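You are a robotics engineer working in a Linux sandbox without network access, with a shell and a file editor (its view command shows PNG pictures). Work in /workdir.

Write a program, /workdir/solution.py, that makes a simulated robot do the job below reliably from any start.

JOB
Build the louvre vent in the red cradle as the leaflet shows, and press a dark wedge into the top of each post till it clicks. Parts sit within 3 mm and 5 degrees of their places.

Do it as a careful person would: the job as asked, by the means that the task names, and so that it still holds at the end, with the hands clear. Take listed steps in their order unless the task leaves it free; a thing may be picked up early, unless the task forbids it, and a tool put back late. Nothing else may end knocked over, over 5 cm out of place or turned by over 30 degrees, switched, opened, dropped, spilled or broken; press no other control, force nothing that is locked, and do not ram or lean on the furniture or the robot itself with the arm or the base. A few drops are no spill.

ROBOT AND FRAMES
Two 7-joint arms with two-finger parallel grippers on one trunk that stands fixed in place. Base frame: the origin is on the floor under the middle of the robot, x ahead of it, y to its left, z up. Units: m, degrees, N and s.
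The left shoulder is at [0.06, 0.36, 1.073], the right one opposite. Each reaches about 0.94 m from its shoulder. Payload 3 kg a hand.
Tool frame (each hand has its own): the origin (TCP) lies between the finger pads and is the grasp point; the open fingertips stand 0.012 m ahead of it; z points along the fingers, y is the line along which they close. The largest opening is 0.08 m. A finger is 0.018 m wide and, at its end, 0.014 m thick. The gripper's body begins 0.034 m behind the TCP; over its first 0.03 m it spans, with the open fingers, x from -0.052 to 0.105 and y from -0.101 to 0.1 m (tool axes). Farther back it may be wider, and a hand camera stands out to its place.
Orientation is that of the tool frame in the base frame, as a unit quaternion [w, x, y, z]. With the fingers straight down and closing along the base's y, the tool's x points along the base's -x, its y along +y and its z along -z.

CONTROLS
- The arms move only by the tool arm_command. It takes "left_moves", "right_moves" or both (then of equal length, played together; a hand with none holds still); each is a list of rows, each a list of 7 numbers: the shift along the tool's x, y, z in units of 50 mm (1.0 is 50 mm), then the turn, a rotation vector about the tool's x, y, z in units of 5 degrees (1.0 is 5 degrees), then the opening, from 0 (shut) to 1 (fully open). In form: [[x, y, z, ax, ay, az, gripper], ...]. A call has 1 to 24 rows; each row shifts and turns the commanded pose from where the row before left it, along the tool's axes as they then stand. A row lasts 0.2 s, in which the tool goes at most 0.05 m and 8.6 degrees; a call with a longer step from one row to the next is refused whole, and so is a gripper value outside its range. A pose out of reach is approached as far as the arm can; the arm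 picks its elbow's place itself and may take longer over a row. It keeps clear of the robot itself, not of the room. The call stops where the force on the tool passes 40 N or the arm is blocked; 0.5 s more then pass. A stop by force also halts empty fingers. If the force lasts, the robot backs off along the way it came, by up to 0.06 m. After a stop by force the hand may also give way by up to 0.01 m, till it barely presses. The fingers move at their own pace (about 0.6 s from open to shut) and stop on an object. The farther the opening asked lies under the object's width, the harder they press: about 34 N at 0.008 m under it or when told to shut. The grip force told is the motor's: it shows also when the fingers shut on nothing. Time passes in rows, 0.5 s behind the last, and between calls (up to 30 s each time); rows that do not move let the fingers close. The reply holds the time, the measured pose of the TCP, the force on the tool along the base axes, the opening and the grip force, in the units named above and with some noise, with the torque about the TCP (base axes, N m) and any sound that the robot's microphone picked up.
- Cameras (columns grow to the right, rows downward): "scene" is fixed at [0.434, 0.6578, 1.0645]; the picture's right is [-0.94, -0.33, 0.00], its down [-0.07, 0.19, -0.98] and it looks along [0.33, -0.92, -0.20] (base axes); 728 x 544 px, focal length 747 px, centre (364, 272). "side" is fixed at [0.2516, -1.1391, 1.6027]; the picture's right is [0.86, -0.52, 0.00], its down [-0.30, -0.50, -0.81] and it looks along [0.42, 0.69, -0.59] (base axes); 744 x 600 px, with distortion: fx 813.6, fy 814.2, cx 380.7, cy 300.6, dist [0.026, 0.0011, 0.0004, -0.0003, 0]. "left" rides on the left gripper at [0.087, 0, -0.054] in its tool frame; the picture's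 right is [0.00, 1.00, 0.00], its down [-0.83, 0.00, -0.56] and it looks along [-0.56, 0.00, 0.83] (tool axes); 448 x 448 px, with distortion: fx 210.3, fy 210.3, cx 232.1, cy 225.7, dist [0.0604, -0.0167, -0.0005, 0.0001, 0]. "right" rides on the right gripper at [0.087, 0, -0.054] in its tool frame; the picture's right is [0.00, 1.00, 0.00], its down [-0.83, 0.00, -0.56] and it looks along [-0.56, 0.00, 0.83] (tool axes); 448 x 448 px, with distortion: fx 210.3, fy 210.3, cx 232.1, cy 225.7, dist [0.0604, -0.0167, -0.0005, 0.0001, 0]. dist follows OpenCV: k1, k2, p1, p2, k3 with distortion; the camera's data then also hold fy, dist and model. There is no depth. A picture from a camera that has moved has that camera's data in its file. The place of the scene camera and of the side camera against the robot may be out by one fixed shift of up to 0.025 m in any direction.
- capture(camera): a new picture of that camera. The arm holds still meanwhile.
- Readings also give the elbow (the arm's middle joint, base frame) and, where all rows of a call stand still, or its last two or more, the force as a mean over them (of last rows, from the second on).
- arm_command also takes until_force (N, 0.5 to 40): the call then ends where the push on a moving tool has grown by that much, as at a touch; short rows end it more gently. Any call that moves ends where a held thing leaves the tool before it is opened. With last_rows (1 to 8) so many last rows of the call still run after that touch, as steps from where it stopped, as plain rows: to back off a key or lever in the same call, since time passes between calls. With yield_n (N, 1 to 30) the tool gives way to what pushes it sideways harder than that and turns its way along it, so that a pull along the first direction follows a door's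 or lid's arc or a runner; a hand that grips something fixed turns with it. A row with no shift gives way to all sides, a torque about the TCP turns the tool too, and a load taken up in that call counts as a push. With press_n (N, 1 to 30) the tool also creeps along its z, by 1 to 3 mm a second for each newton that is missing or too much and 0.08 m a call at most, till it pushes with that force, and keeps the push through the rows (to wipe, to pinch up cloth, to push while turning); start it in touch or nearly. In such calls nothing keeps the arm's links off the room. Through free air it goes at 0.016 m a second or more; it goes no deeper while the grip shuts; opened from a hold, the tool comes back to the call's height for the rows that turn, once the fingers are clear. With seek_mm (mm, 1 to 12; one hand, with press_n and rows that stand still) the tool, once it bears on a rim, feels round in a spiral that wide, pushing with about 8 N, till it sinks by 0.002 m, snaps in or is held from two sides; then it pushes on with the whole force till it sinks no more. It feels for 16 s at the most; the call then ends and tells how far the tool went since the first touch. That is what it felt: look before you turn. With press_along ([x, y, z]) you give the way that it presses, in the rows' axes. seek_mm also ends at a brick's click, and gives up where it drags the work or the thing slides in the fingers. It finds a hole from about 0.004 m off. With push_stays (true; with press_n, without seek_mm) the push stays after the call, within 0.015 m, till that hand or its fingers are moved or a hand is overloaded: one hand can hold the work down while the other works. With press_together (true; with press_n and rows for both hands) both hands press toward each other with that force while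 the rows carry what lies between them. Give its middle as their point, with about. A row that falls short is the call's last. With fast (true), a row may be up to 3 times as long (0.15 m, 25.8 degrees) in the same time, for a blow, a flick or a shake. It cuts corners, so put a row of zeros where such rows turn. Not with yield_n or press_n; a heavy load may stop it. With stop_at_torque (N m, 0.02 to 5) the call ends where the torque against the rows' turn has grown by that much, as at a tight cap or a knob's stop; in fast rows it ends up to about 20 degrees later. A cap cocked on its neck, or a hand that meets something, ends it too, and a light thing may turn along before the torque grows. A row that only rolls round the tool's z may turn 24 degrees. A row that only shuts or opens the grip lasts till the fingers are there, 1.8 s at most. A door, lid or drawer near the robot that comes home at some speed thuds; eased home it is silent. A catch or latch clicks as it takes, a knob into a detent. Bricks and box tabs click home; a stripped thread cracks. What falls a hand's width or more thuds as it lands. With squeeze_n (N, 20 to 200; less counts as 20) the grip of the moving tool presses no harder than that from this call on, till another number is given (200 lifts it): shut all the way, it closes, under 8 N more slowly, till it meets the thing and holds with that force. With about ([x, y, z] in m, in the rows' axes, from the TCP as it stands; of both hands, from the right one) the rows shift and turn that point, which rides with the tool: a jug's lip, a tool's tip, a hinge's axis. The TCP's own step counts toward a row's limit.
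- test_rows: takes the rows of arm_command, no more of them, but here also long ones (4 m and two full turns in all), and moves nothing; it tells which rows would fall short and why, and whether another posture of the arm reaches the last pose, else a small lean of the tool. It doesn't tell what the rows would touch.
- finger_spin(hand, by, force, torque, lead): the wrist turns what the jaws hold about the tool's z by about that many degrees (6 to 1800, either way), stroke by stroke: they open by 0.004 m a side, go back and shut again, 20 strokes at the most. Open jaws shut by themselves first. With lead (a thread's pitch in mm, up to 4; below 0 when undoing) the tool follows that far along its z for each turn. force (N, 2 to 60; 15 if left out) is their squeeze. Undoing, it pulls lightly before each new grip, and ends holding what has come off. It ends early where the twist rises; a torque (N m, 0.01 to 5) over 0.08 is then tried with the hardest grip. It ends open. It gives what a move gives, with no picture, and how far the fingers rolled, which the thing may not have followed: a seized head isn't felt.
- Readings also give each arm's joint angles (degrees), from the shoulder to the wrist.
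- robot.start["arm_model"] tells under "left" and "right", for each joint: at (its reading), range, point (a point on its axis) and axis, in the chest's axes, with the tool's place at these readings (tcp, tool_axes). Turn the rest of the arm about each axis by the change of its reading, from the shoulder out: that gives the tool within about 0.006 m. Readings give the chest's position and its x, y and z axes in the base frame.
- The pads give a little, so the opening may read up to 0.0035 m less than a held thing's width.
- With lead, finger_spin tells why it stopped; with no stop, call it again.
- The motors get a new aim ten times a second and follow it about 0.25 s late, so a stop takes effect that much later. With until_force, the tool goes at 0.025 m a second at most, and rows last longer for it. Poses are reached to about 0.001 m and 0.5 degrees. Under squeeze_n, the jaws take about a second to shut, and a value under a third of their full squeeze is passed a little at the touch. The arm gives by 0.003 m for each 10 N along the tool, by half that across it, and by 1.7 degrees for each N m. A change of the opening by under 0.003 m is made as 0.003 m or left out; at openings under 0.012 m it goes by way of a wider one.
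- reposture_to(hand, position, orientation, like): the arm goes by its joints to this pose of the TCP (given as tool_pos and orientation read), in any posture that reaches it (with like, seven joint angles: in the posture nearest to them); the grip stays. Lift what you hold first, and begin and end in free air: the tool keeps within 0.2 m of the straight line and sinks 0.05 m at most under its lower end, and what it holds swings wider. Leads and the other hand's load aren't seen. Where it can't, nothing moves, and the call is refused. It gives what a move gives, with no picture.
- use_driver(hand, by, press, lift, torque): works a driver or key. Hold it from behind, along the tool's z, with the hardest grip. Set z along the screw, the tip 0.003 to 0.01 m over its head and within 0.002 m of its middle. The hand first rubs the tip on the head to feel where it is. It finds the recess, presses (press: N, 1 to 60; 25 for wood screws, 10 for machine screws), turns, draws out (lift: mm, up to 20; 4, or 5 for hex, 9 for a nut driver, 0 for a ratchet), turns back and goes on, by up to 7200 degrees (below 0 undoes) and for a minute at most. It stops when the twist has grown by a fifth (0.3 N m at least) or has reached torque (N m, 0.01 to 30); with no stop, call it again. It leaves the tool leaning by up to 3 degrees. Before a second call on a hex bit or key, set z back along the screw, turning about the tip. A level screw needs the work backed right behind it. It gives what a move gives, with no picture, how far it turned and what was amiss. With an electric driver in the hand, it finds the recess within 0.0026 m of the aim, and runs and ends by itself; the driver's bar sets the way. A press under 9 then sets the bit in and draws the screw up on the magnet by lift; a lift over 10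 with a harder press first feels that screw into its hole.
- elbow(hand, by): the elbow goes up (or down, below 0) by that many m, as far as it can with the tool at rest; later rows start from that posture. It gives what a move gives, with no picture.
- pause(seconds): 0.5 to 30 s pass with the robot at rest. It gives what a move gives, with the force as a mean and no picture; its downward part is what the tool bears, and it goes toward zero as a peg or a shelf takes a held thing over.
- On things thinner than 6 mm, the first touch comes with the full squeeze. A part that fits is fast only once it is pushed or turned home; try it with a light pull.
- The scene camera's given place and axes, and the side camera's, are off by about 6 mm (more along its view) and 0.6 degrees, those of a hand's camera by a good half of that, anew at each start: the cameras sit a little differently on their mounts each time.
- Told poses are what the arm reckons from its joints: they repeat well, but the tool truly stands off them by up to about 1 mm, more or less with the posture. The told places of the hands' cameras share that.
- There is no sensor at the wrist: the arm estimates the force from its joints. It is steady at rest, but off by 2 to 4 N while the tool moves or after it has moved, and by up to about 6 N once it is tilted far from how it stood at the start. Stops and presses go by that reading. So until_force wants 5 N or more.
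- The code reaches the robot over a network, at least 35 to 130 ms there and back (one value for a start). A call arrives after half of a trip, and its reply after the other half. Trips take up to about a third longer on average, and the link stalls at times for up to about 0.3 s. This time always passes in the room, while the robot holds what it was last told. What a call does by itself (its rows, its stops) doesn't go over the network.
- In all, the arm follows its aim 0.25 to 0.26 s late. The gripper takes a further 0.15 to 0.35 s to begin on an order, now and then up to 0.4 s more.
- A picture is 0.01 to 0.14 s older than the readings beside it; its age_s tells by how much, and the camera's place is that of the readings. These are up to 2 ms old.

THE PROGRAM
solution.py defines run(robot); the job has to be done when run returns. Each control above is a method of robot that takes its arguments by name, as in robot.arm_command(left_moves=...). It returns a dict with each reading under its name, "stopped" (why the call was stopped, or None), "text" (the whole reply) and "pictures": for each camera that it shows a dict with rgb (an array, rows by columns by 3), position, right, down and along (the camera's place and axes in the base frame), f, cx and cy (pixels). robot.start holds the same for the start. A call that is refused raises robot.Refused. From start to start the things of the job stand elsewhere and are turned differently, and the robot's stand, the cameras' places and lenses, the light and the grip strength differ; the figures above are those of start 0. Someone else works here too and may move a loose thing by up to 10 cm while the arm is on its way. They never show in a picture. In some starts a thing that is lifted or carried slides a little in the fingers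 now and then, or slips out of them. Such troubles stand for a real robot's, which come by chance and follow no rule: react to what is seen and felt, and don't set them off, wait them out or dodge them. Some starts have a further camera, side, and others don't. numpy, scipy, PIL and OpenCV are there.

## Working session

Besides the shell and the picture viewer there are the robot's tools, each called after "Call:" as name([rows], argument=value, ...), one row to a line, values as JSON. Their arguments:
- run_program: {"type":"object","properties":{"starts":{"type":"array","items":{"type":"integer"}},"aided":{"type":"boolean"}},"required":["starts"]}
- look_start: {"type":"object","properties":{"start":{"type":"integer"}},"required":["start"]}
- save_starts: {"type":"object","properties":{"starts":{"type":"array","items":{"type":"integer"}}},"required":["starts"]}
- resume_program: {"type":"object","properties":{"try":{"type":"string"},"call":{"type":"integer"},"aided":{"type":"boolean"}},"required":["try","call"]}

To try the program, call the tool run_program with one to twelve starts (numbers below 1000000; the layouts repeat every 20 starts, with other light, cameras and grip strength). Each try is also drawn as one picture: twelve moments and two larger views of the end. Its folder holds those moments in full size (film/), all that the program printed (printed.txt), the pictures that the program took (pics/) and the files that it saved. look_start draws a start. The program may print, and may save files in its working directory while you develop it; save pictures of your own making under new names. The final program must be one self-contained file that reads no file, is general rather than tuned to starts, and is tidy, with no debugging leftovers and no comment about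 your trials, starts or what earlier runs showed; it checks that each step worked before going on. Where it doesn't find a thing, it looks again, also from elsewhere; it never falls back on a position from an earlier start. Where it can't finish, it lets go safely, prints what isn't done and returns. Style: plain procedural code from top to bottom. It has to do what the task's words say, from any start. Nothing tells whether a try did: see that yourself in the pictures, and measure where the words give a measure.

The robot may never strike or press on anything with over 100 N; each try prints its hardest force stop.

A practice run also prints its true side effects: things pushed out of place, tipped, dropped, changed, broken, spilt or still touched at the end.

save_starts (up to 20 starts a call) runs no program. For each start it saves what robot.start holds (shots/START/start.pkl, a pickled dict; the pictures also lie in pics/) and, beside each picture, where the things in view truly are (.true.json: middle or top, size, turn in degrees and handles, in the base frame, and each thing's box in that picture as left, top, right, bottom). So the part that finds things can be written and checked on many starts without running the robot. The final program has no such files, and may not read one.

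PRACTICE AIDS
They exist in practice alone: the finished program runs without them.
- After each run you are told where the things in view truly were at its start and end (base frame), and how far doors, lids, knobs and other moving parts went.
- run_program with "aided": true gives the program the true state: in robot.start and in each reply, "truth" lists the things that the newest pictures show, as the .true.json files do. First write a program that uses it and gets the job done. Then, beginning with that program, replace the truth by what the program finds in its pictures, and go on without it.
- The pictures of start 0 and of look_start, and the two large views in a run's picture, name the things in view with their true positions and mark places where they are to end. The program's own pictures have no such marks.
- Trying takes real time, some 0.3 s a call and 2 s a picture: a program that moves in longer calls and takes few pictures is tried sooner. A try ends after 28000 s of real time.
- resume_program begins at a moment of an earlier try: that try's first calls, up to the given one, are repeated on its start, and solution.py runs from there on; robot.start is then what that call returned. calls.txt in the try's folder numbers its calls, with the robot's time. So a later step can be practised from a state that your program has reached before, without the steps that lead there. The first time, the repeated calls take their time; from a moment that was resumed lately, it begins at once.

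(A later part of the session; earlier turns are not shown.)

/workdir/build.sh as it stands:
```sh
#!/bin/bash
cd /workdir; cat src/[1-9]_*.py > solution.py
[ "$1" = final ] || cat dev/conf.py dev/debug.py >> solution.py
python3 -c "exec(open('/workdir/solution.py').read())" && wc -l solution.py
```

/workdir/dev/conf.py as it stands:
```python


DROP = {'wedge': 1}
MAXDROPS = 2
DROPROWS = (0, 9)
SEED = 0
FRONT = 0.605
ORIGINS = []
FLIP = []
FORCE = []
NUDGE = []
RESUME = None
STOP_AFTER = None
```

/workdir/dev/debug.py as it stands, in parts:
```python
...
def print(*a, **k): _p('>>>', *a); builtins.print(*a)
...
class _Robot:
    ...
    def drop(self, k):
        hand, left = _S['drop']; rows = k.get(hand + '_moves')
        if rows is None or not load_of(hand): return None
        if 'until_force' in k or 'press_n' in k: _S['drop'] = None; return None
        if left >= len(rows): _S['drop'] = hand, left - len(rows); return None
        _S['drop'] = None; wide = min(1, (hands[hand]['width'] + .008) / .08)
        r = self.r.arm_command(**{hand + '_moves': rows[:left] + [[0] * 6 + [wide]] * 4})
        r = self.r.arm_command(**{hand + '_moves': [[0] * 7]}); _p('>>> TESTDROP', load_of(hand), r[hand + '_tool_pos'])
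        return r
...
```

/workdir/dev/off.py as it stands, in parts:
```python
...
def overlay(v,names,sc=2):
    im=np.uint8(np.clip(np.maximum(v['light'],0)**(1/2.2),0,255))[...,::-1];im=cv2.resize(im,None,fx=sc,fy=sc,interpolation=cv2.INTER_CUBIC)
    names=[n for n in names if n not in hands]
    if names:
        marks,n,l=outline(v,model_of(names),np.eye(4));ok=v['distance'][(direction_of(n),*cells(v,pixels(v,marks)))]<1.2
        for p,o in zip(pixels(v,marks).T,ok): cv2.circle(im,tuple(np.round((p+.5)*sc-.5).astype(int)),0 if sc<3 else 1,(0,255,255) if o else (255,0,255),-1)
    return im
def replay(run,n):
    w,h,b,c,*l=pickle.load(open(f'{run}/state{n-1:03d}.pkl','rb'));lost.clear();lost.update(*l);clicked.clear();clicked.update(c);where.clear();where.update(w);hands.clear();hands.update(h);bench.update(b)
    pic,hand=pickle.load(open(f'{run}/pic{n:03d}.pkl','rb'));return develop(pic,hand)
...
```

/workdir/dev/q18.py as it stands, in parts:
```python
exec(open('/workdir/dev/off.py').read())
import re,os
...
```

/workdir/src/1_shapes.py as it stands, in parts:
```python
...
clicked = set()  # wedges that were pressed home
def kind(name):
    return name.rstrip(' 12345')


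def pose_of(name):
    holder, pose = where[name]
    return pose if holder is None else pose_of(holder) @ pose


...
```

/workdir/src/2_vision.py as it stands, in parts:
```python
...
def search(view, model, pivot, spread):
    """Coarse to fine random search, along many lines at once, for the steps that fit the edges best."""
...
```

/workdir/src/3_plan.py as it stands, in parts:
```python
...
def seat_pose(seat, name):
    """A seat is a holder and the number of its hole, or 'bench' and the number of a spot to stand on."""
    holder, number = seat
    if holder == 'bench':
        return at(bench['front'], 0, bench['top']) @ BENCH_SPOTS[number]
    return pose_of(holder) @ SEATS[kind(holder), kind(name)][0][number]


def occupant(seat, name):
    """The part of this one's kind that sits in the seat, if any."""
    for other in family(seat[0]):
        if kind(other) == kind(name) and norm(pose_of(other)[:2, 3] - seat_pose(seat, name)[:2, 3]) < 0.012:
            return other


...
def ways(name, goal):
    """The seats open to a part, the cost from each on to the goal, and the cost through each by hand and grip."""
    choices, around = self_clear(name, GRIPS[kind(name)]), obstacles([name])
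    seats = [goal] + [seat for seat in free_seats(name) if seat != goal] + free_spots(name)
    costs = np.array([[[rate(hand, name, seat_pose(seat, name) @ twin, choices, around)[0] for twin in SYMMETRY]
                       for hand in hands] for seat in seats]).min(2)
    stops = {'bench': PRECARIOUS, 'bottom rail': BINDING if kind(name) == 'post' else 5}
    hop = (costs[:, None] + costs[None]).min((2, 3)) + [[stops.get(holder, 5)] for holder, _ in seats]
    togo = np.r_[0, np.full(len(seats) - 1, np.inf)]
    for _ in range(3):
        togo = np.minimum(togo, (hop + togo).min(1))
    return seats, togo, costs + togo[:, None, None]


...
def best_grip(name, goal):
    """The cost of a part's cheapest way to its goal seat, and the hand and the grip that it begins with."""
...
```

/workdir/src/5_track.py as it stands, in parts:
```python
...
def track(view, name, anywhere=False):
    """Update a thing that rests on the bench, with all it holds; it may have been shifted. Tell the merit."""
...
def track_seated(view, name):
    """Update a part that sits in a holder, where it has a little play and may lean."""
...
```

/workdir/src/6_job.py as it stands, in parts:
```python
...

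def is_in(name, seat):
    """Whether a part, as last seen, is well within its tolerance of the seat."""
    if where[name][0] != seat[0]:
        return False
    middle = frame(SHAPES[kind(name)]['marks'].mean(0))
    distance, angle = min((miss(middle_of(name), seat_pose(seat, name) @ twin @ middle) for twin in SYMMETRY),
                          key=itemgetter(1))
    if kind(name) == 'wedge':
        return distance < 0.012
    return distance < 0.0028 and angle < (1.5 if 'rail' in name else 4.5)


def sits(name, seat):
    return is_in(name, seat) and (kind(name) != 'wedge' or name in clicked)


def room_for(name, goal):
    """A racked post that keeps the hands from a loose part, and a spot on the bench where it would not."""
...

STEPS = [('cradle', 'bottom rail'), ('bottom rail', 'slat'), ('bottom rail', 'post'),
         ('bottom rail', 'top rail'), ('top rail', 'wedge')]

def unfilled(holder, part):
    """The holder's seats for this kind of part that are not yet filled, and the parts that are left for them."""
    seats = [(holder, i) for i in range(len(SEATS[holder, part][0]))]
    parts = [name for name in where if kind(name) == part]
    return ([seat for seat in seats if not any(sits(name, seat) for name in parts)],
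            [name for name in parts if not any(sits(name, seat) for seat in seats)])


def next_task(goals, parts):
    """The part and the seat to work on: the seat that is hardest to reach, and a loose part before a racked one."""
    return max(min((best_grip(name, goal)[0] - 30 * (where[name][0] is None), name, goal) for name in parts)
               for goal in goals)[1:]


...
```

```bash
cd /workdir && grep -n "is_in" src/* dev/debug.py | cut -c1-140; python3 - <<'E'
def sub(f,a,b):
    s=open(f).read(); assert s.count(a)==1,(f,a); open(f,'w').write(s.replace(a,b))
f='src/6_job.py'
sub(f,'''def is_in(name, seat):
    """Whether a part, as last seen, is well within its tolerance of the seat."""
''','''def sits(name, seat):
    """Whether a part, as last seen, is well within its tolerance of the seat; a wedge's depth is told by its click."""
''')
sub(f,"        return distance < 0.012\n","        return distance < 0.03 and name in clicked\n")
sub(f,'''def sits(name, seat):
    return is_in(name, seat) and (kind(name) != 'wedge' or name in clicked)


''','')
sub('src/3_plan.py',"    togo = np.r_[0, np.full(len(seats) - 1, np.inf)]\n","    togo = np.r_[0 if occupant(goal, name) in (None, name) else np.inf, np.full(len(seats) - 1, np.inf)]\n")
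E
awk 'length>120' src/*; cat > dev/q19.py <<'E'
exec(open('/workdir/dev/off.py').read())
v=replay('runs/051_start411',195)
for x in ('cradle',): track(v,x)
for x in ('bottom rail','top rail'): track_seated(v,x)
for i in range(6):
    w=track_seated(v,'wedge 1'); print('%.2f'%w,(pose_of('wedge 1')-seat_pose(('top rail',0),'wedge 1'))[:3,3]*1e3,sits('wedge 1',('top rail',0)))
print(unfilled('top rail','wedge'), next_task(*unfilled('top rail','wedge')))
clicked.clear();print(unfilled('top rail','wedge'), next_task(*unfilled('top rail','wedge')),[best_grip(n,('top rail',0))[0] for n in('wedge 1','wedge 2')])
print(best_grip('post 1',('bench',0))[0])
cv2.imwrite('/tmp/m.jpg',overlay(v,['wedge 1','top rail'],2))
E
python3 dev/q19.py
```

```text
src/6_job.py:227:def is_in(name, seat):
src/6_job.py:240:    return is_in(name, seat) and (kind(name) != 'wedge' or name in clicked)
0.56 [-0.05  0.03  0.32] True
0.56 [-0.05  0.03  0.32] True
0.56 [-0.05  0.03  0.32] True
0.56 [-0.05  0.03  0.31] True
0.56 [-0.05  0.03  0.32] True
0.56 [-0.05  0.03  0.32] True
([('top rail', 1)], ['wedge 2']) ('wedge 2', ('top rail', 1))
([('top rail', 0), ('top rail', 1)], ['wedge 1', 'wedge 2']) ('wedge 1', ('top rail', 0)) [np.float64(9.534858093982201), np.float64(inf)]
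2.7067525621411925
```

```bash
cd /workdir && python3 - <<'E'
import glob,re,collections
R=[];N=0
for f in sorted(glob.glob('runs/*/log.txt')):
    L=open(f).read().split('\n');N+=1
    for i,l in enumerate(L):
        if 'slipped out' in l and l.startswith('>>>'):
            j=i
            while j>0 and not re.match(r'\s+fingers \w+ 0 ->',L[j]): j-=1
            seg=L[j+1:i]
            if any('TEST' in x for x in seg): continue
            pick=next((x for x in L[j::-1] if x.startswith('PICK')),'')
            m=re.search(r'w(\d+) lean (-?\d+)',pick)
            stage='lift' if not any(re.search('INSERT|travel|look',x) for x in seg) else 'carry' if not any('look' in x for x in seg) else 'late'
            nxt=next((x for x in L[i:] if 'confirm' in x or x.startswith('PICK') or 'not to be' in x),'')
            loc=[x.split()[-1] for x in L[i:i+12] if 'locate' in x][:1]
            R.append((l.split()[2],stage,'thud' if any('thud' in x for x in seg+L[i:i+2]) else '',loc[0] if loc else '?', 'side' if m and abs(int(m[2]))>55 else 'top'))
print(N,len(R))
for k,c in sorted(collections.Counter(R).items()): print(c,k)
E
```

```text
150 53
1 ('bottom', 'late', '', 'None', 'top')
1 ('post', 'carry', '', 'None', 'top')
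1 ('post', 'lift', '', 'None', 'side')
1 ('post', 'lift', '', 'None', 'top')
2 ('post', 'lift', '', 'rack', 'top')
1 ('post', 'lift', 'thud', 'None', 'side')
2 ('slat', 'carry', '', 'None', 'top')
2 ('slat', 'carry', '', 'rack', 'top')
1 ('slat', 'carry', 'thud', 'None', 'side')
2 ('slat', 'carry', 'thud', 'None', 'top')
1 ('slat', 'late', '', 'None', 'top')
1 ('slat', 'lift', '', '?', 'top')
1 ('slat', 'lift', '', 'None', 'top')
20 ('slat', 'lift', '', 'rack', 'top')
2 ('slat', 'lift', '', 'rail', 'top')
1 ('slat', 'lift', 'thud', 'None', 'side')
2 ('top', 'carry', '', 'None', 'top')
4 ('top', 'carry', 'thud', 'None', 'top')
1 ('top', 'lift', '', 'None', 'side')
1 ('top', 'lift', 'thud', 'None', 'top')
3 ('wedge', 'carry', 'thud', 'None', 'top')
1 ('wedge', 'lift', '', 'None', 'side')
1 ('wedge', 'lift', 'thud', 'None', 'side')
```

```bash
cd /workdir && for f in runs/*/log.txt; do if grep -q "slipped" $f && ! grep -q TEST $f; then d=$(dirname $f); if ! grep -q "vent is built" $f; then echo "$d $(grep '>>>' $f | sort | uniq -c | sort -rn | head -3 | cut -c5-70 | tr '\n' '|')"; fi; fi; done | cut -c6-230; echo; for f in runs/0[3-5]*/printed.txt; do grep -q slipped $f && ! grep -q TEST $(dirname $f)/log.txt 2>/dev/null && tail -1 $f | cut -c1-18; done | sort | uniq -c
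```

```text
011_start20   5 >>> no arm can bring the slat to its seat|  2 >>> the slat has slipped out of the fingers|  1 >>> the slat is not to be found|
011_start24   5 >>> the wedge is not to be found|  1 >>> the wedge is not where it was|  1 >>> the wedge has slipped out of the fingers|
011_start35   5 >>> the rack is not to be found|  2 >>> the slat has slipped out of the fingers|  1 >>> the left hand was stopped: stopped in row 3 (left hand): t|
016_start58   6 >>> the wedge is not to be found|  3 >>> the wedge does not go into its seat|  1 >>> the wedge is not where it was|
017_start49  10 >>> no arm can bring the slat to its seat|  1 >>> the slat has slipped out of the fingers|  1 >>> the bottom rail has slipped out of the fingers|
021_start208   7 >>> the top rail is not to be found|  2 >>> the top rail is not where it was|  1 >>> the slat has slipped out of the fingers|

     13 The vent is built.
```

```bash
cd /workdir && python3 - <<'E'
def sub(f,a,b):
    s=open(f).read(); assert s.count(a)==1,(f,a); open(f,'w').write(s.replace(a,b))
sub('dev/debug.py',"rows[:left] + [[0] * 6 + [wide]] * 4})","rows[:left] + [[0] * 6 + [wide]] * 4 + [[*(pose_of(hand)[2, :3] * 0.7).tolist(), 0, 0, 0, wide]]})")
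E
sed -i "s/^DROP = .*/DROP = {'wedge': 0.7, 'post': 0.15, 'top rail': 0.2}/; s/^DROPROWS = .*/DROPROWS = (0, 2)/; s/^MAXDROPS = .*/MAXDROPS = 3/" dev/conf.py && ./build.sh && cp -r src bak/src_052
```

```text
1808 solution.py
```

Call:
run_program(starts=[408,411,413,416])

```text
start 408: the program ran to its end; ended at 582 s after 313 calls; force stops 0; side effects: none; picture: runs/052_start408/film.png
truly, at the start (base frame, m): red vent cradle middle [0.758, -0.16, 0.755], turned 71.0 degrees; dark bottom rail middle [0.836, -0.406, 0.762], turned 173.0 degrees; light top rail middle [0.882, -0.54, 0.758], turned -2.0 degrees; pale slat middle [0.814, 0.257, 0.804], turned -45.0 degrees; pale slat middle [0.814, 0.213, 0.804], turned -45.0 degrees; pale slat middle [0.813, 0.169, 0.804], turned -45.0 degrees; pale slat middle [0.813, 0.125, 0.804], turned -45.0 degrees; pale slat middle [0.813, 0.081, 0.804], turned -45.0 degrees; tenoned post middle [0.631, 0.137, 0.753], turned -179.0 degrees; tenoned post middle [0.733, 0.079, 0.812], turned -90.0 degrees; dark wedge middle [0.733, 0.194, 0.773], turned -90.0 degrees; dark wedge middle [0.733, 0.144, 0.773], turned -90.0 degrees; slat rack middle [0.773, 0.169, 0.754], turned -90.0 degrees; vent rail board middle [0.808, -0.457, 0.744], turned -87.0 degrees
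truly, at the end (base frame, m): red vent cradle middle [0.758, -0.16, 0.755], turned 71.0 degrees; dark bottom rail middle [0.758, -0.16, 0.773], turned -109.0 degrees; light top rail middle [0.758, -0.16, 0.876], turned 71.0 degrees; pale slat middle [0.735, -0.224, 0.825], turned -64.0 degrees; pale slat middle [0.746, -0.192, 0.825], turned -64.0 degrees; pale slat middle [0.758, -0.16, 0.825], turned -64.0 degrees; pale slat middle [0.78, -0.096, 0.825], turned -64.0 degrees; pale slat middle [0.769, -0.128, 0.825], turned -64.0 degrees; tenoned post middle [0.795, -0.053, 0.829], turned 71.0 degrees; tenoned post middle [0.72, -0.267, 0.829], turned -109.0 degrees; dark wedge middle [0.72, -0.267, 0.892], turned -110.0 degrees; dark wedge middle [0.795, -0.053, 0.892], turned -109.0 degrees
the wedge has slipped out of the fingers
the wedge has slipped out of the fingers
the wedge has slipped out of the fingers
The vent is built.

start 411: the program ran to its end; ended at 485 s after 254 calls; force stops 0; side effects: none; picture: runs/052_start411/film.png
truly, at the start (base frame, m): red vent cradle middle [0.763, 0.008, 0.755], turned -30.0 degrees; dark bottom rail middle [0.792, -0.269, 0.762], turned 14.0 degrees; light top rail middle [0.776, -0.393, 0.759], turned 11.0 degrees; pale slat middle [0.76, 0.363, 0.804], turned -45.0 degrees; pale slat middle [0.76, 0.319, 0.804], turned -45.0 degrees; pale slat middle [0.76, 0.275, 0.804], turned -45.0 degrees; pale slat middle [0.76, 0.231, 0.804], turned -45.0 degrees; pale slat middle [0.76, 0.187, 0.804], turned -45.0 degrees; tenoned post middle [0.68, 0.365, 0.812], turned -90.0 degrees; tenoned post middle [0.68, 0.185, 0.812], turned -90.0 degrees; dark wedge middle [0.68, 0.3, 0.773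], turned -90.0 degrees; dark wedge middle [0.68, 0.25, 0.773], turned -90.0 degrees; slat rack middle [0.72, 0.275, 0.754], turned -90.0 degrees
truly, at the end (base frame, m): red vent cradle middle [0.763, 0.008, 0.755], turned -30.0 degrees; dark bottom rail middle [0.763, 0.008, 0.773], turned -30.0 degrees; light top rail middle [0.763, 0.008, 0.876], turned -30.0 degrees; pale slat middle [0.793, -0.009, 0.825], turned 15.0 degrees; pale slat middle [0.822, -0.026, 0.825], turned 15.0 degrees; pale slat middle [0.704, 0.042, 0.825], turned -165.0 degrees; pale slat middle [0.734, 0.025, 0.825], turned -165.0 degrees; pale slat middle [0.763, 0.008, 0.825], turned 15.0 degrees; tenoned post middle [0.666, 0.065, 0.829], turned 150.0 degrees; tenoned post middle [0.861, -0.048, 0.829], turned -30.0 degrees; dark wedge middle [0.861, -0.048, 0.892], turned -30.0 degrees; dark wedge middle [0.666, 0.065, 0.892], turned -30.0 degrees; slat rack middle [0.723, 0.275, 0.754], turned -90.0 degrees
truly, parts that move: brown spares carton right bottom flap turns from 90 (shut) to 0 (open) degrees: -0 at the start, -0 to -0 on the way, -0 at the end; brown spares carton back bottom flap turns from 90 (shut) to 0 (open) degrees: 0 at the start, 0 to 0 on the way, 0 at the end
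the wedge has slipped out of the fingers
the wedge has slipped out of the fingers
the wedge has slipped out of the fingers
The vent is built.

start 413: the program ran to its end; ended at 601 s after 286 calls; force stops 0; side effects: none; picture: runs/052_start413/film.png
truly, at the start (base frame, m): red vent cradle middle [0.732, -0.148, 0.755], turned 22.0 degrees; dark bottom rail middle [0.832, -0.417, 0.762], turned 179.0 degrees; light top rail middle [0.765, -0.536, 0.757], turned -14.0 degrees; pale slat middle [0.769, 0.26, 0.804], turned -42.0 degrees; pale slat middle [0.771, 0.216, 0.804], turned -42.0 degrees; pale slat middle [0.773, 0.172, 0.804], turned -42.0 degrees; pale slat middle [0.776, 0.128, 0.804], turned -42.0 degrees; pale slat middle [0.778, 0.084, 0.804], turned -42.0 degrees; tenoned post middle [0.577, 0.241, 0.753], turned 36.0 degrees; tenoned post middle [0.698, 0.078, 0.812], turned -87.0 degrees; dark wedge middle [0.692, 0.193, 0.773], turned -87.0 degrees; dark wedge middle [0.695, 0.143, 0.773], turned -87.0 degrees; slat rack middle [0.734, 0.17, 0.754], turned -87.0 degrees
truly, at the end (base frame, m): red vent cradle middle [0.732, -0.148, 0.755], turned 22.0 degrees; dark bottom rail middle [0.732, -0.148, 0.773], turned -158.0 degrees; light top rail middle [0.732, -0.148, 0.876], turned 22.0 degrees; pale slat middle [0.795, -0.123, 0.825], turned -113.0 degrees; pale slat middle [0.732, -0.148, 0.825], turned 67.0 degrees; pale slat middle [0.7, -0.161, 0.825], turned 67.0 degrees; pale slat middle [0.669, -0.173, 0.825], turned 67.0 degrees; pale slat middle [0.764, -0.135, 0.825], turned -113.0 degrees; tenoned post middle [0.837, -0.106, 0.829], turned 22.0 degrees; tenoned post middle [0.627, -0.19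, 0.829], turned -158.0 degrees; dark wedge middle [0.627, -0.19, 0.892], turned 22.0 degrees; dark wedge middle [0.837, -0.106, 0.892], turned -159.0 degrees; orange work shirt middle [0.723, 0.53, 0.751], its own corners (two of the hem, then the upper outer ends) [[0.881, 0.575, 0.748], [0.881, 0.483, 0.75], [0.778, 0.43, 0.75], [0.778, 0.63, 0.75]], the middle of its top edge [0.906, 0.53, 0.742], 29% lying open; vent rail board middle [0.759, -0.442, 0.744], turned -98.0 degrees
the post has slipped out of the fingers
the post has slipped out of the fingers
the post has slipped out of the fingers
the top rail has slipped out of the fingers
the wedge has slipped out of the fingers
The vent is built.

start 416: the program ran to its end; ended at 442 s after 223 calls; force stops 0; side effects: none; picture: runs/052_start416/film.png
truly, at the start (base frame, m): red vent cradle middle [0.779, -0.212, 0.755], turned 37.0 degrees; dark bottom rail middle [0.825, -0.521, 0.762], turned 170.0 degrees; light top rail middle [0.702, -0.605, 0.759], turned -3.0 degrees; pale slat middle [0.764, 0.158, 0.804], turned -48.0 degrees; pale slat middle [0.761, 0.114, 0.804], turned -48.0 degrees; pale slat middle [0.758, 0.07, 0.804], turned -48.0 degrees; pale slat middle [0.756, 0.026, 0.804], turned -48.0 degrees; pale slat middle [0.753, -0.018, 0.804], turned -48.0 degrees; tenoned post middle [0.684, 0.165, 0.812], turned -93.0 degrees; tenoned post middle [0.673, -0.015, 0.812], turned -93.0 degrees; dark wedge middle [0.68, 0.1, 0.773], turned -93.0 degrees; dark wedge middle [0.677, 0.05, 0.773], turned -93.0 degrees; slat rack middle [0.718, 0.073, 0.754], turned -93.0 degrees; orange work shirt middle [0.723, 0.43, 0.751], its own corners (two of the hem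, then the upper outer ends) [[0.88, 0.475, 0.748], [0.881, 0.383, 0.75], [0.778, 0.33, 0.75], [0.778, 0.53, 0.75]], the middle of its top edge [0.906, 0.43, 0.742], 29% lying open
truly, at the end (base frame, m): red vent cradle middle [0.779, -0.212, 0.755], turned 37.0 degrees; dark bottom rail middle [0.779, -0.213, 0.773], turned -143.0 degrees; light top rail middle [0.779, -0.213, 0.876], turned 37.0 degrees; pale slat middle [0.725, -0.254, 0.825], turned 82.0 degrees; pale slat middle [0.752, -0.233, 0.825], turned -98.0 degrees; pale slat middle [0.806, -0.192, 0.825], turned -98.0 degrees; pale slat middle [0.779, -0.213, 0.825], turned -98.0 degrees; pale slat middle [0.833, -0.171, 0.825], turned -98.0 degrees; tenoned post middle [0.689, -0.281, 0.829], turned -143.0 degrees; tenoned post middle [0.869, -0.144, 0.829], turned -143.0 degrees; dark wedge middle [0.689, -0.281, 0.892], turned -142.0 degrees; dark wedge middle [0.869, -0.144, 0.892], turned -143.0 degrees; orange work shirt middle [0.723, 0.43, 0.751], its own corners (two of the hem, then the upper outer ends) [[0.88, 0.475, 0.748], [0.881, 0.383, 0.75], [0.778, 0.33, 0.75], [0.778, 0.53, 0.75]], the middle of its top edge [0.906, 0.43, 0.742], 29% lying open; vent rail board middle [0.738, -0.536, 0.744], turned -91.0 degrees
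the slat has slipped out of the fingers
the wedge has slipped out of the fingers
The vent is built.
```

```bash
cd /workdir && for s in 408 411 413 416; do echo "== $s: $(grep -c TESTDROP runs/052_start$s/log.txt) forced"; awk '/FIND.*wedge/{on=1} /^PICK/{if(on)printf "\n"; on=0} on&&/locate|confirm/{printf "%s ", $1=="locate"? "L"$4"/"$5 : "C"$2}' runs/052_start$s/log.txt; done; grep -A3 -E "fit rack +0\.[0-4]" runs/052_*/log.txt | head -5
```

```text
== 408: 3 forced
L0.55/rack C0.87 
L0.66/rack C0.90 
L0.50/rack C0.85 
== 411: 3 forced
L0.69/rack C0.88 
L0.58/rack C0.93 
L0.66/rack C0.93 
== 413: 3 forced
L0.79/rack 
== 416: 1 forced
L0.66/rack C0.86 
```

```bash
cd /workdir && sed -i "s/^DROP = .*/DROP = {}/" dev/conf.py && ./build.sh final && awk 'length>120' solution.py | wc -l && grep -c -E "pickle|open\(|truth|TEST" solution.py; cp solution.py bak/solution_053.py
```

```text
1664 solution.py
0
0
```

Call:
run_program(starts=[430,431,432,433,434,435,436,437,438,439])

```text
start 430: the program ran to its end; ended at 531 s after 262 calls; force stops 0; side effects: none; picture: runs/053_start430/film.png
truly, at the start (base frame, m): red vent cradle middle [0.746, -0.191, 0.755], turned 47.0 degrees; dark bottom rail middle [0.747, -0.416, 0.762], turned 173.0 degrees; light top rail middle [0.854, -0.533, 0.759], turned 170.0 degrees; pale slat middle [0.753, 0.265, 0.804], turned -43.0 degrees; pale slat middle [0.754, 0.221, 0.804], turned -43.0 degrees; pale slat middle [0.755, 0.177, 0.804], turned -43.0 degrees; pale slat middle [0.757, 0.133, 0.804], turned -43.0 degrees; pale slat middle [0.758, 0.089, 0.804], turned -43.0 degrees; tenoned post middle [0.655, 0.4, 0.765], turned 82.0 degrees; tenoned post middle [0.678, 0.085, 0.812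], turned -88.0 degrees; dark wedge middle [0.675, 0.2, 0.773], turned -88.0 degrees; dark wedge middle [0.676, 0.15, 0.773], turned -88.0 degrees; slat rack middle [0.715, 0.176, 0.754], turned -88.0 degrees; orange work shirt middle [0.723, 0.531, 0.75], its own corners (two of the hem, then the upper outer ends) [[0.88, 0.576, 0.749], [0.88, 0.483, 0.75], [0.778, 0.431, 0.75], [0.778, 0.631, 0.75]], the middle of its top edge [0.906, 0.53, 0.742], 28% lying open
truly, at the end (base frame, m): red vent cradle middle [0.746, -0.191, 0.755], turned 47.0 degrees; dark bottom rail middle [0.746, -0.191, 0.773], turned -133.0 degrees; light top rail middle [0.746, -0.191, 0.876], turned -133.0 degrees; pale slat middle [0.792, -0.141, 0.825], turned -88.0 degrees; pale slat middle [0.723, -0.216, 0.825], turned 92.0 degrees; pale slat middle [0.746, -0.191, 0.825], turned 92.0 degrees; pale slat middle [0.769, -0.166, 0.825], turned -88.0 degrees; pale slat middle [0.7, -0.241, 0.825], turned 92.0 degrees; tenoned post middle [0.822, -0.108, 0.829], turned -133.0 degrees; tenoned post middle [0.669, -0.274, 0.829], turned -133.0 degrees; dark wedge middle [0.822, -0.108, 0.892], turned -132.0 degrees; dark wedge middle [0.669, -0.274, 0.892], turned -133.0 degrees; orange work shirt middle [0.723, 0.531, 0.751], its own corners (two of the hem, then the upper outer ends) [[0.88, 0.576, 0.749], [0.88, 0.483, 0.75], [0.778, 0.43, 0.75], [0.778, 0.631, 0.75]], the middle of its top edge [0.906, 0.53, 0.742], 29% lying open
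The vent is built.

start 431: the program ran to its end; ended at 408 s after 198 calls; force stops 0; side effects: none; picture: runs/053_start431/film.png
truly, at the start (base frame, m): red vent cradle middle [0.763, 0.008, 0.755], turned -30.0 degrees; dark bottom rail middle [0.792, -0.269, 0.762], turned 14.0 degrees; light top rail middle [0.776, -0.393, 0.759], turned 11.0 degrees; pale slat middle [0.76, 0.363, 0.804], turned -45.0 degrees; pale slat middle [0.76, 0.319, 0.804], turned -45.0 degrees; pale slat middle [0.76, 0.275, 0.804], turned -45.0 degrees; pale slat middle [0.76, 0.231, 0.804], turned -45.0 degrees; pale slat middle [0.76, 0.187, 0.804], turned -45.0 degrees; tenoned post middle [0.68, 0.365, 0.812], turned -90.0 degrees; tenoned post middle [0.68, 0.185, 0.812], turned -90.0 degrees; dark wedge middle [0.68, 0.3, 0.773], turned -90.0 degrees; dark wedge middle [0.68, 0.25, 0.773], turned -90.0 degrees; slat rack middle [0.72, 0.275, 0.754], turned -90.0 degrees; vent rail board middle [0.768, -0.351, 0.744], turned -79.0 degrees
truly, at the end (base frame, m): red vent cradle middle [0.763, 0.008, 0.755], turned -30.0 degrees; dark bottom rail middle [0.763, 0.008, 0.773], turned -30.0 degrees; light top rail middle [0.763, 0.008, 0.876], turned -30.0 degrees; pale slat middle [0.822, -0.026, 0.825], turned 15.0 degrees; pale slat middle [0.793, -0.009, 0.825], turned 15.0 degrees; pale slat middle [0.705, 0.042, 0.825], turned -165.0 degrees; pale slat middle [0.734, 0.025, 0.825], turned -165.0 degrees; pale slat middle [0.763, 0.008, 0.825], turned 15.0 degrees; tenoned post middle [0.666, 0.065, 0.829], turned 150.0 degrees; tenoned post middle [0.861, -0.049, 0.829], turned -30.0 degrees; dark wedge middle [0.861, -0.049,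 0.892], turned -30.0 degrees; dark wedge middle [0.666, 0.065, 0.892], turned -30.0 degrees; slat rack middle [0.719, 0.275, 0.754], turned -90.0 degrees
The vent is built.

start 432: the program ran to its end; ended at 444 s after 224 calls; force stops 0; side effects: none; picture: runs/053_start432/film.png
truly, at the start (base frame, m): red vent cradle middle [0.737, -0.221, 0.755], turned 60.0 degrees; dark bottom rail middle [0.74, -0.516, 0.762], turned 22.0 degrees; light top rail middle [0.771, -0.594, 0.759], turned 22.0 degrees; pale slat middle [0.76, 0.163, 0.804], turned -45.0 degrees; pale slat middle [0.76, 0.119, 0.804], turned -45.0 degrees; pale slat middle [0.76, 0.075, 0.804], turned -45.0 degrees; pale slat middle [0.76, 0.031, 0.804], turned -45.0 degrees; pale slat middle [0.76, -0.013, 0.804], turned -45.0 degrees; tenoned post middle [0.567, 0.138, 0.753], turned -17.0 degrees; tenoned post middle [0.566, 0.043, 0.753], turned -17.0 degrees; dark wedge middle [0.68, 0.1, 0.773], turned -90.0 degrees; dark wedge middle [0.68, 0.05, 0.773], turned -90.0 degrees; slat rack middle [0.72, 0.075, 0.754], turned -90.0 degrees
truly, at the end (base frame, m): red vent cradle middle [0.737, -0.221, 0.755], turned 60.0 degrees; dark bottom rail middle [0.737, -0.221, 0.773], turned 60.0 degrees; light top rail middle [0.737, -0.221, 0.876], turned 60.0 degrees; pale slat middle [0.771, -0.162, 0.825], turned -75.0 degrees; pale slat middle [0.754, -0.192, 0.825], turned -75.0 degrees; pale slat middle [0.737, -0.221, 0.825], turned -75.0 degrees; pale slat middle [0.72, -0.25, 0.825], turned -75.0 degrees; pale slat middle [0.702, -0.28, 0.825], turned -75.0 degrees; tenoned post middle [0.68, -0.319, 0.829], turned 60.0 degrees; tenoned post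 middle [0.794, -0.124, 0.829], turned -120.0 degrees; dark wedge middle [0.794, -0.124, 0.892], turned -120.0 degrees; dark wedge middle [0.68, -0.319, 0.892], turned -120.0 degrees; orange work shirt middle [0.723, 0.43, 0.751], its own corners (two of the hem, then the upper outer ends) [[0.88, 0.476, 0.748], [0.88, 0.384, 0.75], [0.778, 0.33, 0.75], [0.778, 0.531, 0.75]], the middle of its top edge [0.906, 0.43, 0.742], 29% lying open
The vent is built.

start 433: the program ran to its end; ended at 441 s after 207 calls; force stops 0; side effects: none; picture: runs/053_start433/film.png
truly, at the start (base frame, m): red vent cradle middle [0.732, -0.148, 0.755], turned 22.0 degrees; dark bottom rail middle [0.832, -0.417, 0.762], turned 179.0 degrees; light top rail middle [0.766, -0.535, 0.757], turned -14.0 degrees; pale slat middle [0.769, 0.26, 0.804], turned -42.0 degrees; pale slat middle [0.771, 0.216, 0.804], turned -42.0 degrees; pale slat middle [0.773, 0.172, 0.804], turned -42.0 degrees; pale slat middle [0.775, 0.128, 0.804], turned -42.0 degrees; pale slat middle [0.778, 0.084, 0.804], turned -42.0 degrees; tenoned post middle [0.577, 0.241, 0.753], turned 36.0 degrees; tenoned post middle [0.698, 0.079, 0.812], turned -87.0 degrees; dark wedge middle [0.692, 0.194, 0.773], turned -87.0 degrees; dark wedge middle [0.695, 0.144, 0.773], turned -87.0 degrees; vent rail board middle [0.76, -0.442, 0.744], turned -98.0 degrees; slat rack middle [0.733, 0.17, 0.754], turned -87.0 degrees; orange work shirt middle [0.723, 0.53, 0.751], its own corners (two of the hem, then the upper outer ends) [[0.88, 0.576, 0.748], [0.88, 0.484, 0.75], [0.778, 0.43, 0.75], [0.778, 0.631, 0.75]], the middle of its top edge [0.906, 0.53, 0.742], 29% lying open
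truly, at the end (base frame, m): red vent cradle middle [0.732, -0.148, 0.755], turned 22.0 degrees; dark bottom rail middle [0.732, -0.148, 0.773], turned -158.0 degrees; light top rail middle [0.731, -0.148, 0.876], turned 22.0 degrees; pale slat middle [0.795, -0.123, 0.825], turned -113.0 degrees; pale slat middle [0.732, -0.148, 0.825], turned 67.0 degrees; pale slat middle [0.7, -0.16, 0.825], turned 67.0 degrees; pale slat middle [0.668, -0.173, 0.825], turned 67.0 degrees; pale slat middle [0.763, -0.135, 0.825], turned -113.0 degrees; tenoned post middle [0.836, -0.106, 0.829], turned 22.0 degrees; tenoned post middle [0.626, -0.19, 0.829], turned -158.0 degrees; dark wedge middle [0.626, -0.19, 0.892], turned 22.0 degrees; dark wedge middle [0.836, -0.106, 0.892], turned -158.0 degrees; orange work shirt middle [0.723, 0.53, 0.751], its own corners (two of the hem, then the upper outer ends) [[0.88, 0.576, 0.748], [0.88, 0.484, 0.75], [0.778, 0.43, 0.75], [0.778, 0.631, 0.75]], the middle of its top edge [0.906, 0.53, 0.742], 29% lying open; vent rail board middle [0.76, -0.442, 0.744], turned -98.0 degrees
The vent is built.

start 434: the program ran to its end; ended at 387 s after 194 calls; force stops 0; side effects: none; picture: runs/053_start434/film.png
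truly, at the start (base frame, m): red vent cradle middle [0.776, -0.124, 0.755], turned 167.0 degrees; dark bottom rail middle [0.781, -0.373, 0.762], turned -14.0 degrees; light top rail middle [0.76, -0.455, 0.759], turned -14.0 degrees; pale slat middle [0.769, 0.295, 0.804], turned -48.0 degrees; pale slat middle [0.766, 0.251, 0.804], turned -48.0 degrees; pale slat middle [0.764, 0.208, 0.804], turned -48.0 degrees; pale slat middle [0.762, 0.164, 0.804], turned -48.0 degrees; pale slat middle [0.759, 0.12, 0.804], turned -48.0 degrees; tenoned post middle [0.689, 0.302, 0.812], turned -93.0 degrees; tenoned post middle [0.679, 0.122, 0.812], turned -93.0 degrees; dark wedge middle [0.685, 0.237, 0.773], turned -93.0 degrees; dark wedge middle [0.683, 0.187, 0.773], turned -93.0 degrees; slat rack middle [0.724, 0.21, 0.754], turned -93.0 degrees; vent rail board middle [0.77, -0.414, 0.744], turned -104.0 degrees
truly, at the end (base frame, m): red vent cradle middle [0.776, -0.124, 0.755], turned 167.0 degrees; dark bottom rail middle [0.776, -0.124, 0.773], turned -13.0 degrees; light top rail middle [0.776, -0.125, 0.876], turned -13.0 degrees; pale slat middle [0.743, -0.116, 0.825], turned 32.0 degrees; pale slat middle [0.776, -0.124, 0.825], turned 32.0 degrees; pale slat middle [0.71, -0.109, 0.825], turned 32.0 degrees; pale slat middle [0.809, -0.132, 0.825], turned -148.0 degrees; pale slat middle [0.842, -0.14, 0.825], turned -148.0 degrees; tenoned post middle [0.666, -0.098, 0.829], turned -14.0 degrees; tenoned post middle [0.886, -0.151, 0.829], turned 167.0 degrees; dark wedge middle [0.666, -0.098, 0.892], turned -14.0 degrees; dark wedge middle [0.886, -0.151, 0.892], turned 166.0 degrees; orange work shirt middle [0.723, 0.58, 0.751], its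 own corners (two of the hem, then the upper outer ends) [[0.881, 0.625, 0.748], [0.881, 0.533, 0.75], [0.778, 0.48, 0.75], [0.778, 0.68, 0.75]], the middle of its top edge [0.906, 0.58, 0.742], 29% lying open
truly, parts that move: brown spares carton back bottom flap turns from 90 (shut) to 0 (open) degrees: 0 at the start, 0 to 0 on the way, 0 at the end
The vent is built.

start 435: the program ran to its end; ended at 569 s after 282 calls; force stops 0; side effects: none; picture: runs/053_start435/film.png
truly, at the start (base frame, m): red vent cradle middle [0.751, -0.11, 0.755], turned -65.0 degrees; dark bottom rail middle [0.826, -0.338, 0.762], turned -173.0 degrees; light top rail middle [0.891, -0.487, 0.759], turned -168.0 degrees; pale slat middle [0.806, 0.312, 0.804], turned -42.0 degrees; pale slat middle [0.808, 0.268, 0.804], turned -42.0 degrees; pale slat middle [0.81, 0.224, 0.804], turned -42.0 degrees; pale slat middle [0.812, 0.181, 0.804], turned -42.0 degrees; pale slat middle [0.814, 0.137, 0.804], turned -42.0 degrees; tenoned post middle [0.701, 0.44, 0.771], turned -1.0 degrees; tenoned post middle [0.735, 0.131, 0.812], turned -87.0 degrees; dark wedge middle [0.729, 0.246, 0.773], turned -87.0 degrees; dark wedge middle [0.731, 0.196, 0.773], turned -87.0 degrees; slat rack middle [0.77, 0.222, 0.754], turned -87.0 degrees; vent rail board middle [0.803, -0.411, 0.744], turned -90.0 degrees
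truly, at the end (base frame, m): red vent cradle middle [0.751, -0.11, 0.755], turned -65.0 degrees; dark bottom rail middle [0.751, -0.11, 0.773], turned 115.0 degrees; light top rail middle [0.751, -0.11, 0.876], turned -65.0 degrees; pale slat middle [0.779, -0.172, 0.825], turned 160.0 degrees; pale slat middle [0.765, -0.141, 0.825], turned -20.0 degrees; pale slat middle [0.751, -0.11, 0.825], turned 160.0 degrees; pale slat middle [0.722, -0.048, 0.825], turned -20.0 degrees; pale slat middle [0.736, -0.079, 0.825], turned 160.0 degrees; tenoned post middle [0.798, -0.213, 0.829], turned 115.0 degrees; tenoned post middle [0.703, -0.007, 0.829], turned -65.0 degrees; dark wedge middle [0.798, -0.213, 0.892], turned 114.0 degrees; dark wedge middle [0.703, -0.007, 0.892], turned -65.0 degrees
truly, parts that move: brown spares carton back bottom flap turns from 90 (shut) to 0 (open) degrees: 0 at the start, 0 to 0 on the way, 0 at the end
The vent is built.

start 436: the program ran to its end; ended at 401 s after 192 calls; force stops 0; side effects: none; picture: runs/053_start436/film.png
truly, at the start (base frame, m): red vent cradle middle [0.779, -0.212, 0.755], turned 37.0 degrees; dark bottom rail middle [0.825, -0.521, 0.762], turned 170.0 degrees; light top rail middle [0.702, -0.605, 0.759], turned -3.0 degrees; pale slat middle [0.764, 0.158, 0.804], turned -48.0 degrees; pale slat middle [0.761, 0.114, 0.804], turned -48.0 degrees; pale slat middle [0.758, 0.07, 0.804], turned -48.0 degrees; pale slat middle [0.756, 0.026, 0.804], turned -48.0 degrees; pale slat middle [0.753, -0.018, 0.804], turned -48.0 degrees; tenoned post middle [0.684, 0.165, 0.812], turned -93.0 degrees; tenoned post middle [0.673, -0.015, 0.812], turned -93.0 degrees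; dark wedge middle [0.68, 0.1, 0.773], turned -93.0 degrees; dark wedge middle [0.677, 0.05, 0.773], turned -93.0 degrees; slat rack middle [0.718, 0.073, 0.754], turned -93.0 degrees; orange work shirt middle [0.723, 0.43, 0.751], its own corners (two of the hem, then the upper outer ends) [[0.88, 0.475, 0.748], [0.881, 0.383, 0.75], [0.778, 0.33, 0.75], [0.778, 0.53, 0.75]], the middle of its top edge [0.906, 0.43, 0.742], 29% lying open
truly, at the end (base frame, m): red vent cradle middle [0.779, -0.212, 0.755], turned 37.0 degrees; dark bottom rail middle [0.779, -0.213, 0.773], turned -143.0 degrees; light top rail middle [0.779, -0.213, 0.876], turned 37.0 degrees; pale slat middle [0.725, -0.254, 0.825], turned 82.0 degrees; pale slat middle [0.752, -0.233, 0.825], turned 82.0 degrees; pale slat middle [0.806, -0.192, 0.825], turned -98.0 degrees; pale slat middle [0.779, -0.212, 0.825], turned -98.0 degrees; pale slat middle [0.833, -0.171, 0.825], turned -98.0 degrees; tenoned post middle [0.689, -0.281, 0.829], turned -143.0 degrees; tenoned post middle [0.869, -0.144, 0.829], turned -143.0 degrees; dark wedge middle [0.689, -0.281, 0.892], turned -143.0 degrees; dark wedge middle [0.869, -0.144, 0.892], turned -143.0 degrees; orange work shirt middle [0.723, 0.43, 0.751], its own corners (two of the hem, then the upper outer ends) [[0.88, 0.475, 0.748], [0.881, 0.383, 0.75], [0.778, 0.33, 0.75], [0.778, 0.53, 0.75]], the middle of its top edge [0.906, 0.43, 0.742], 29% lying open; vent rail board middle [0.738, -0.536, 0.744], turned -91.0 degrees
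The vent is built.

start 437: the program ran to its end; ended at 617 s after 296 calls; force stops 0; side effects: none; picture: runs/053_start437/film.png
truly, at the start (base frame, m): red vent cradle middle [0.756, -0.121, 0.755], turned 102.0 degrees; dark bottom rail middle [0.814, -0.422, 0.762], turned -18.0 degrees; light top rail middle [0.741, -0.474, 0.759], turned 163.0 degrees; pale slat middle [0.774, 0.292, 0.804], turned -48.0 degrees; pale slat middle [0.772, 0.248, 0.804], turned -48.0 degrees; pale slat middle [0.77, 0.204, 0.804], turned -48.0 degrees; pale slat middle [0.768, 0.16, 0.804], turned -48.0 degrees; pale slat middle [0.765, 0.116, 0.804], turned -48.0 degrees; tenoned post middle [0.587, 0.303, 0.753], turned 26.0 degrees; tenoned post middle [0.685, 0.119, 0.812], turned -93.0 degrees; dark wedge middle [0.691, 0.233, 0.773], turned -93.0 degrees; dark wedge middle [0.689, 0.184, 0.773], turned -93.0 degrees; slat rack middle [0.73, 0.206, 0.754], turned -93.0 degrees; orange work shirt middle [0.723, 0.58, 0.751], its own corners (two of the hem, then the upper outer ends) [[0.88, 0.626, 0.748], [0.88, 0.534, 0.75], [0.778, 0.48, 0.75], [0.778, 0.681, 0.75]], the middle of its top edge [0.906, 0.58, 0.742], 29% lying open; vent rail board middle [0.801, -0.462, 0.744], turned -108.0 degrees
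truly, at the end (base frame, m): red vent cradle middle [0.756, -0.121, 0.755], turned 102.0 degrees; dark bottom rail middle [0.756, -0.121, 0.773], turned 102.0 degrees; light top rail middle [0.756, -0.121, 0.876], turned 102.0 degrees; pale slat middle [0.742, -0.054, 0.825], turned -33.0 degrees; pale slat middle [0.763, -0.154, 0.825], turned -33.0 degrees; pale slat middle [0.77, -0.187, 0.825], turned 147.0 degrees; pale slat middle [0.756, -0.121, 0.825], turned -33.0 degrees; pale slat middle [0.749, -0.088, 0.825], turned -33.0 degrees; tenoned post middle [0.779, -0.232, 0.829], turned -78.0 degrees; tenoned post middle [0.733, -0.01, 0.829], turned -78.0 degrees; dark wedge middle [0.733, -0.01, 0.892], turned -78.0 degrees; dark wedge middle [0.779, -0.232, 0.892], turned -78.0 degrees; orange work shirt middle [0.723, 0.58, 0.751], its own corners (two of the hem, then the upper outer ends) [[0.88, 0.626, 0.748], [0.88, 0.534, 0.75], [0.778, 0.48, 0.75], [0.778, 0.681, 0.75]], the middle of its top edge [0.906, 0.58, 0.742], 29% lying open
the top rail has slipped out of the fingers
The vent is built.

start 438: the program ran to its end; ended at 1608 s after 673 calls; force stops 0; side effects: lv post1 on the floor; picture: runs/053_start438/film.png
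truly, at the start (base frame, m): red vent cradle middle [0.837, -0.168, 0.755], turned -49.0 degrees; dark bottom rail middle [0.8, -0.462, 0.762], turned -9.0 degrees; light top rail middle [0.84, -0.585, 0.759], turned 151.0 degrees; pale slat middle [0.81, 0.213, 0.804], turned -45.0 degrees; pale slat middle [0.81, 0.169, 0.804], turned -45.0 degrees; pale slat middle [0.81, 0.125, 0.804], turned -45.0 degrees; pale slat middle [0.81, 0.081, 0.804], turned -45.0 degrees; pale slat middle [0.81, 0.037, 0.804], turned -45.0 degrees; tenoned post middle [0.734, 0.349, 0.764], turned -89.0 degrees; tenoned post middle [0.73, 0.035, 0.812], turned -90.0 degrees; dark wedge middle [0.73, 0.15, 0.773], turned -90.0 degrees; dark wedge middle [0.73, 0.1, 0.773], turned -90.0 degrees; slat rack middle [0.77, 0.125, 0.754], turned -90.0 degrees; orange work shirt middle [0.773, 0.48, 0.75], its own corners (two of the hem, then the upper outer ends) [[0.931, 0.525, 0.749], [0.931, 0.433, 0.75], [0.828, 0.38, 0.75], [0.828, 0.58, 0.75]], the middle of its top edge [0.956, 0.48, 0.742], 29% lying open
truly, at the end (base frame, m): red vent cradle middle [0.837, -0.168, 0.755], turned -49.0 degrees; dark bottom rail middle [0.837, -0.168, 0.773], turned -49.0 degrees; light top rail middle [0.84, -0.585, 0.759], turned 151.0 degrees; pale slat middle [0.859, -0.194, 0.825], turned -4.0 degrees; pale slat middle [0.814, -0.142, 0.825], turned -4.0 degrees; pale slat middle [0.792, -0.116, 0.825], turned -4.0 degrees; pale slat middle [0.836, -0.168, 0.825], turned -4.0 degrees; pale slat middle [0.881, -0.22, 0.825], turned -4.0 degrees; tenoned post middle [0.91, -0.254, 0.829], turned 131.0 degrees; tenoned post middle [0.418, -0.369, 0.013], turned -33.0 degrees; dark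 wedge middle [0.73, 0.15, 0.773], turned -90.0 degrees; dark wedge middle [0.73, 0.1, 0.773], turned -90.0 degrees
the post has slipped out of the fingers
the post is not to be found
the post is not to be found
the post is not to be found
the post is not to be found
the post is not to be found
the post is not to be found
the post is not to be found
the post is not to be found
the post is not to be found
the post is not to be found
Not done, because the post does not come to sit: post on bottom rail, top rail on bottom rail, wedge on top rail

start 439: the program ran to its end; ended at 486 s after 243 calls; force stops 0; side effects: none; picture: runs/053_start439/film.png
truly, at the start (base frame, m): red vent cradle middle [0.736, -0.228, 0.755], turned 65.0 degrees; dark bottom rail middle [0.779, -0.474, 0.762], turned -5.0 degrees; light top rail middle [0.772, -0.558, 0.759], turned -5.0 degrees; pale slat middle [0.765, 0.201, 0.804], turned -47.0 degrees; pale slat middle [0.764, 0.157, 0.804], turned -47.0 degrees; pale slat middle [0.762, 0.113, 0.804], turned -47.0 degrees; pale slat middle [0.761, 0.069, 0.804], turned -47.0 degrees; pale slat middle [0.759, 0.025, 0.804], turned -47.0 degrees; tenoned post middle [0.685, 0.206, 0.812], turned -92.0 degrees; tenoned post middle [0.679, 0.026, 0.812], turned -92.0 degrees; dark wedge middle [0.683, 0.141, 0.773], turned -92.0 degrees; dark wedge middle [0.681, 0.091, 0.773], turned -92.0 degrees; slat rack middle [0.722, 0.115, 0.754], turned -92.0 degrees; orange work shirt middle [0.723, 0.48, 0.751], its own corners (two of the hem, then the upper outer ends) [[0.88, 0.525, 0.748], [0.881, 0.433, 0.75], [0.778, 0.38, 0.75], [0.778, 0.58, 0.75]], the middle of its top edge [0.906, 0.48, 0.742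], 29% lying open
truly, at the end (base frame, m): red vent cradle middle [0.736, -0.228, 0.755], turned 65.0 degrees; dark bottom rail middle [0.736, -0.228, 0.773], turned 65.0 degrees; light top rail middle [0.736, -0.228, 0.876], turned 65.0 degrees; pale slat middle [0.722, -0.259, 0.825], turned -70.0 degrees; pale slat middle [0.736, -0.228, 0.825], turned -70.0 degrees; pale slat middle [0.751, -0.198, 0.825], turned -70.0 degrees; pale slat middle [0.765, -0.167, 0.825], turned -70.0 degrees; pale slat middle [0.707, -0.29, 0.825], turned -70.0 degrees; tenoned post middle [0.784, -0.126, 0.829], turned -115.0 degrees; tenoned post middle [0.688, -0.331, 0.829], turned -115.0 degrees; dark wedge middle [0.784, -0.126, 0.892], turned -115.0 degrees; dark wedge middle [0.688, -0.331, 0.892], turned -116.0 degrees; orange work shirt middle [0.723, 0.48, 0.751], its own corners (two of the hem, then the upper outer ends) [[0.88, 0.525, 0.748], [0.881, 0.433, 0.75], [0.778, 0.38, 0.75], [0.778, 0.58, 0.75]], the middle of its top edge [0.906, 0.48, 0.742], 29% lying open
the post has slipped out of the fingers
The vent is built.
```

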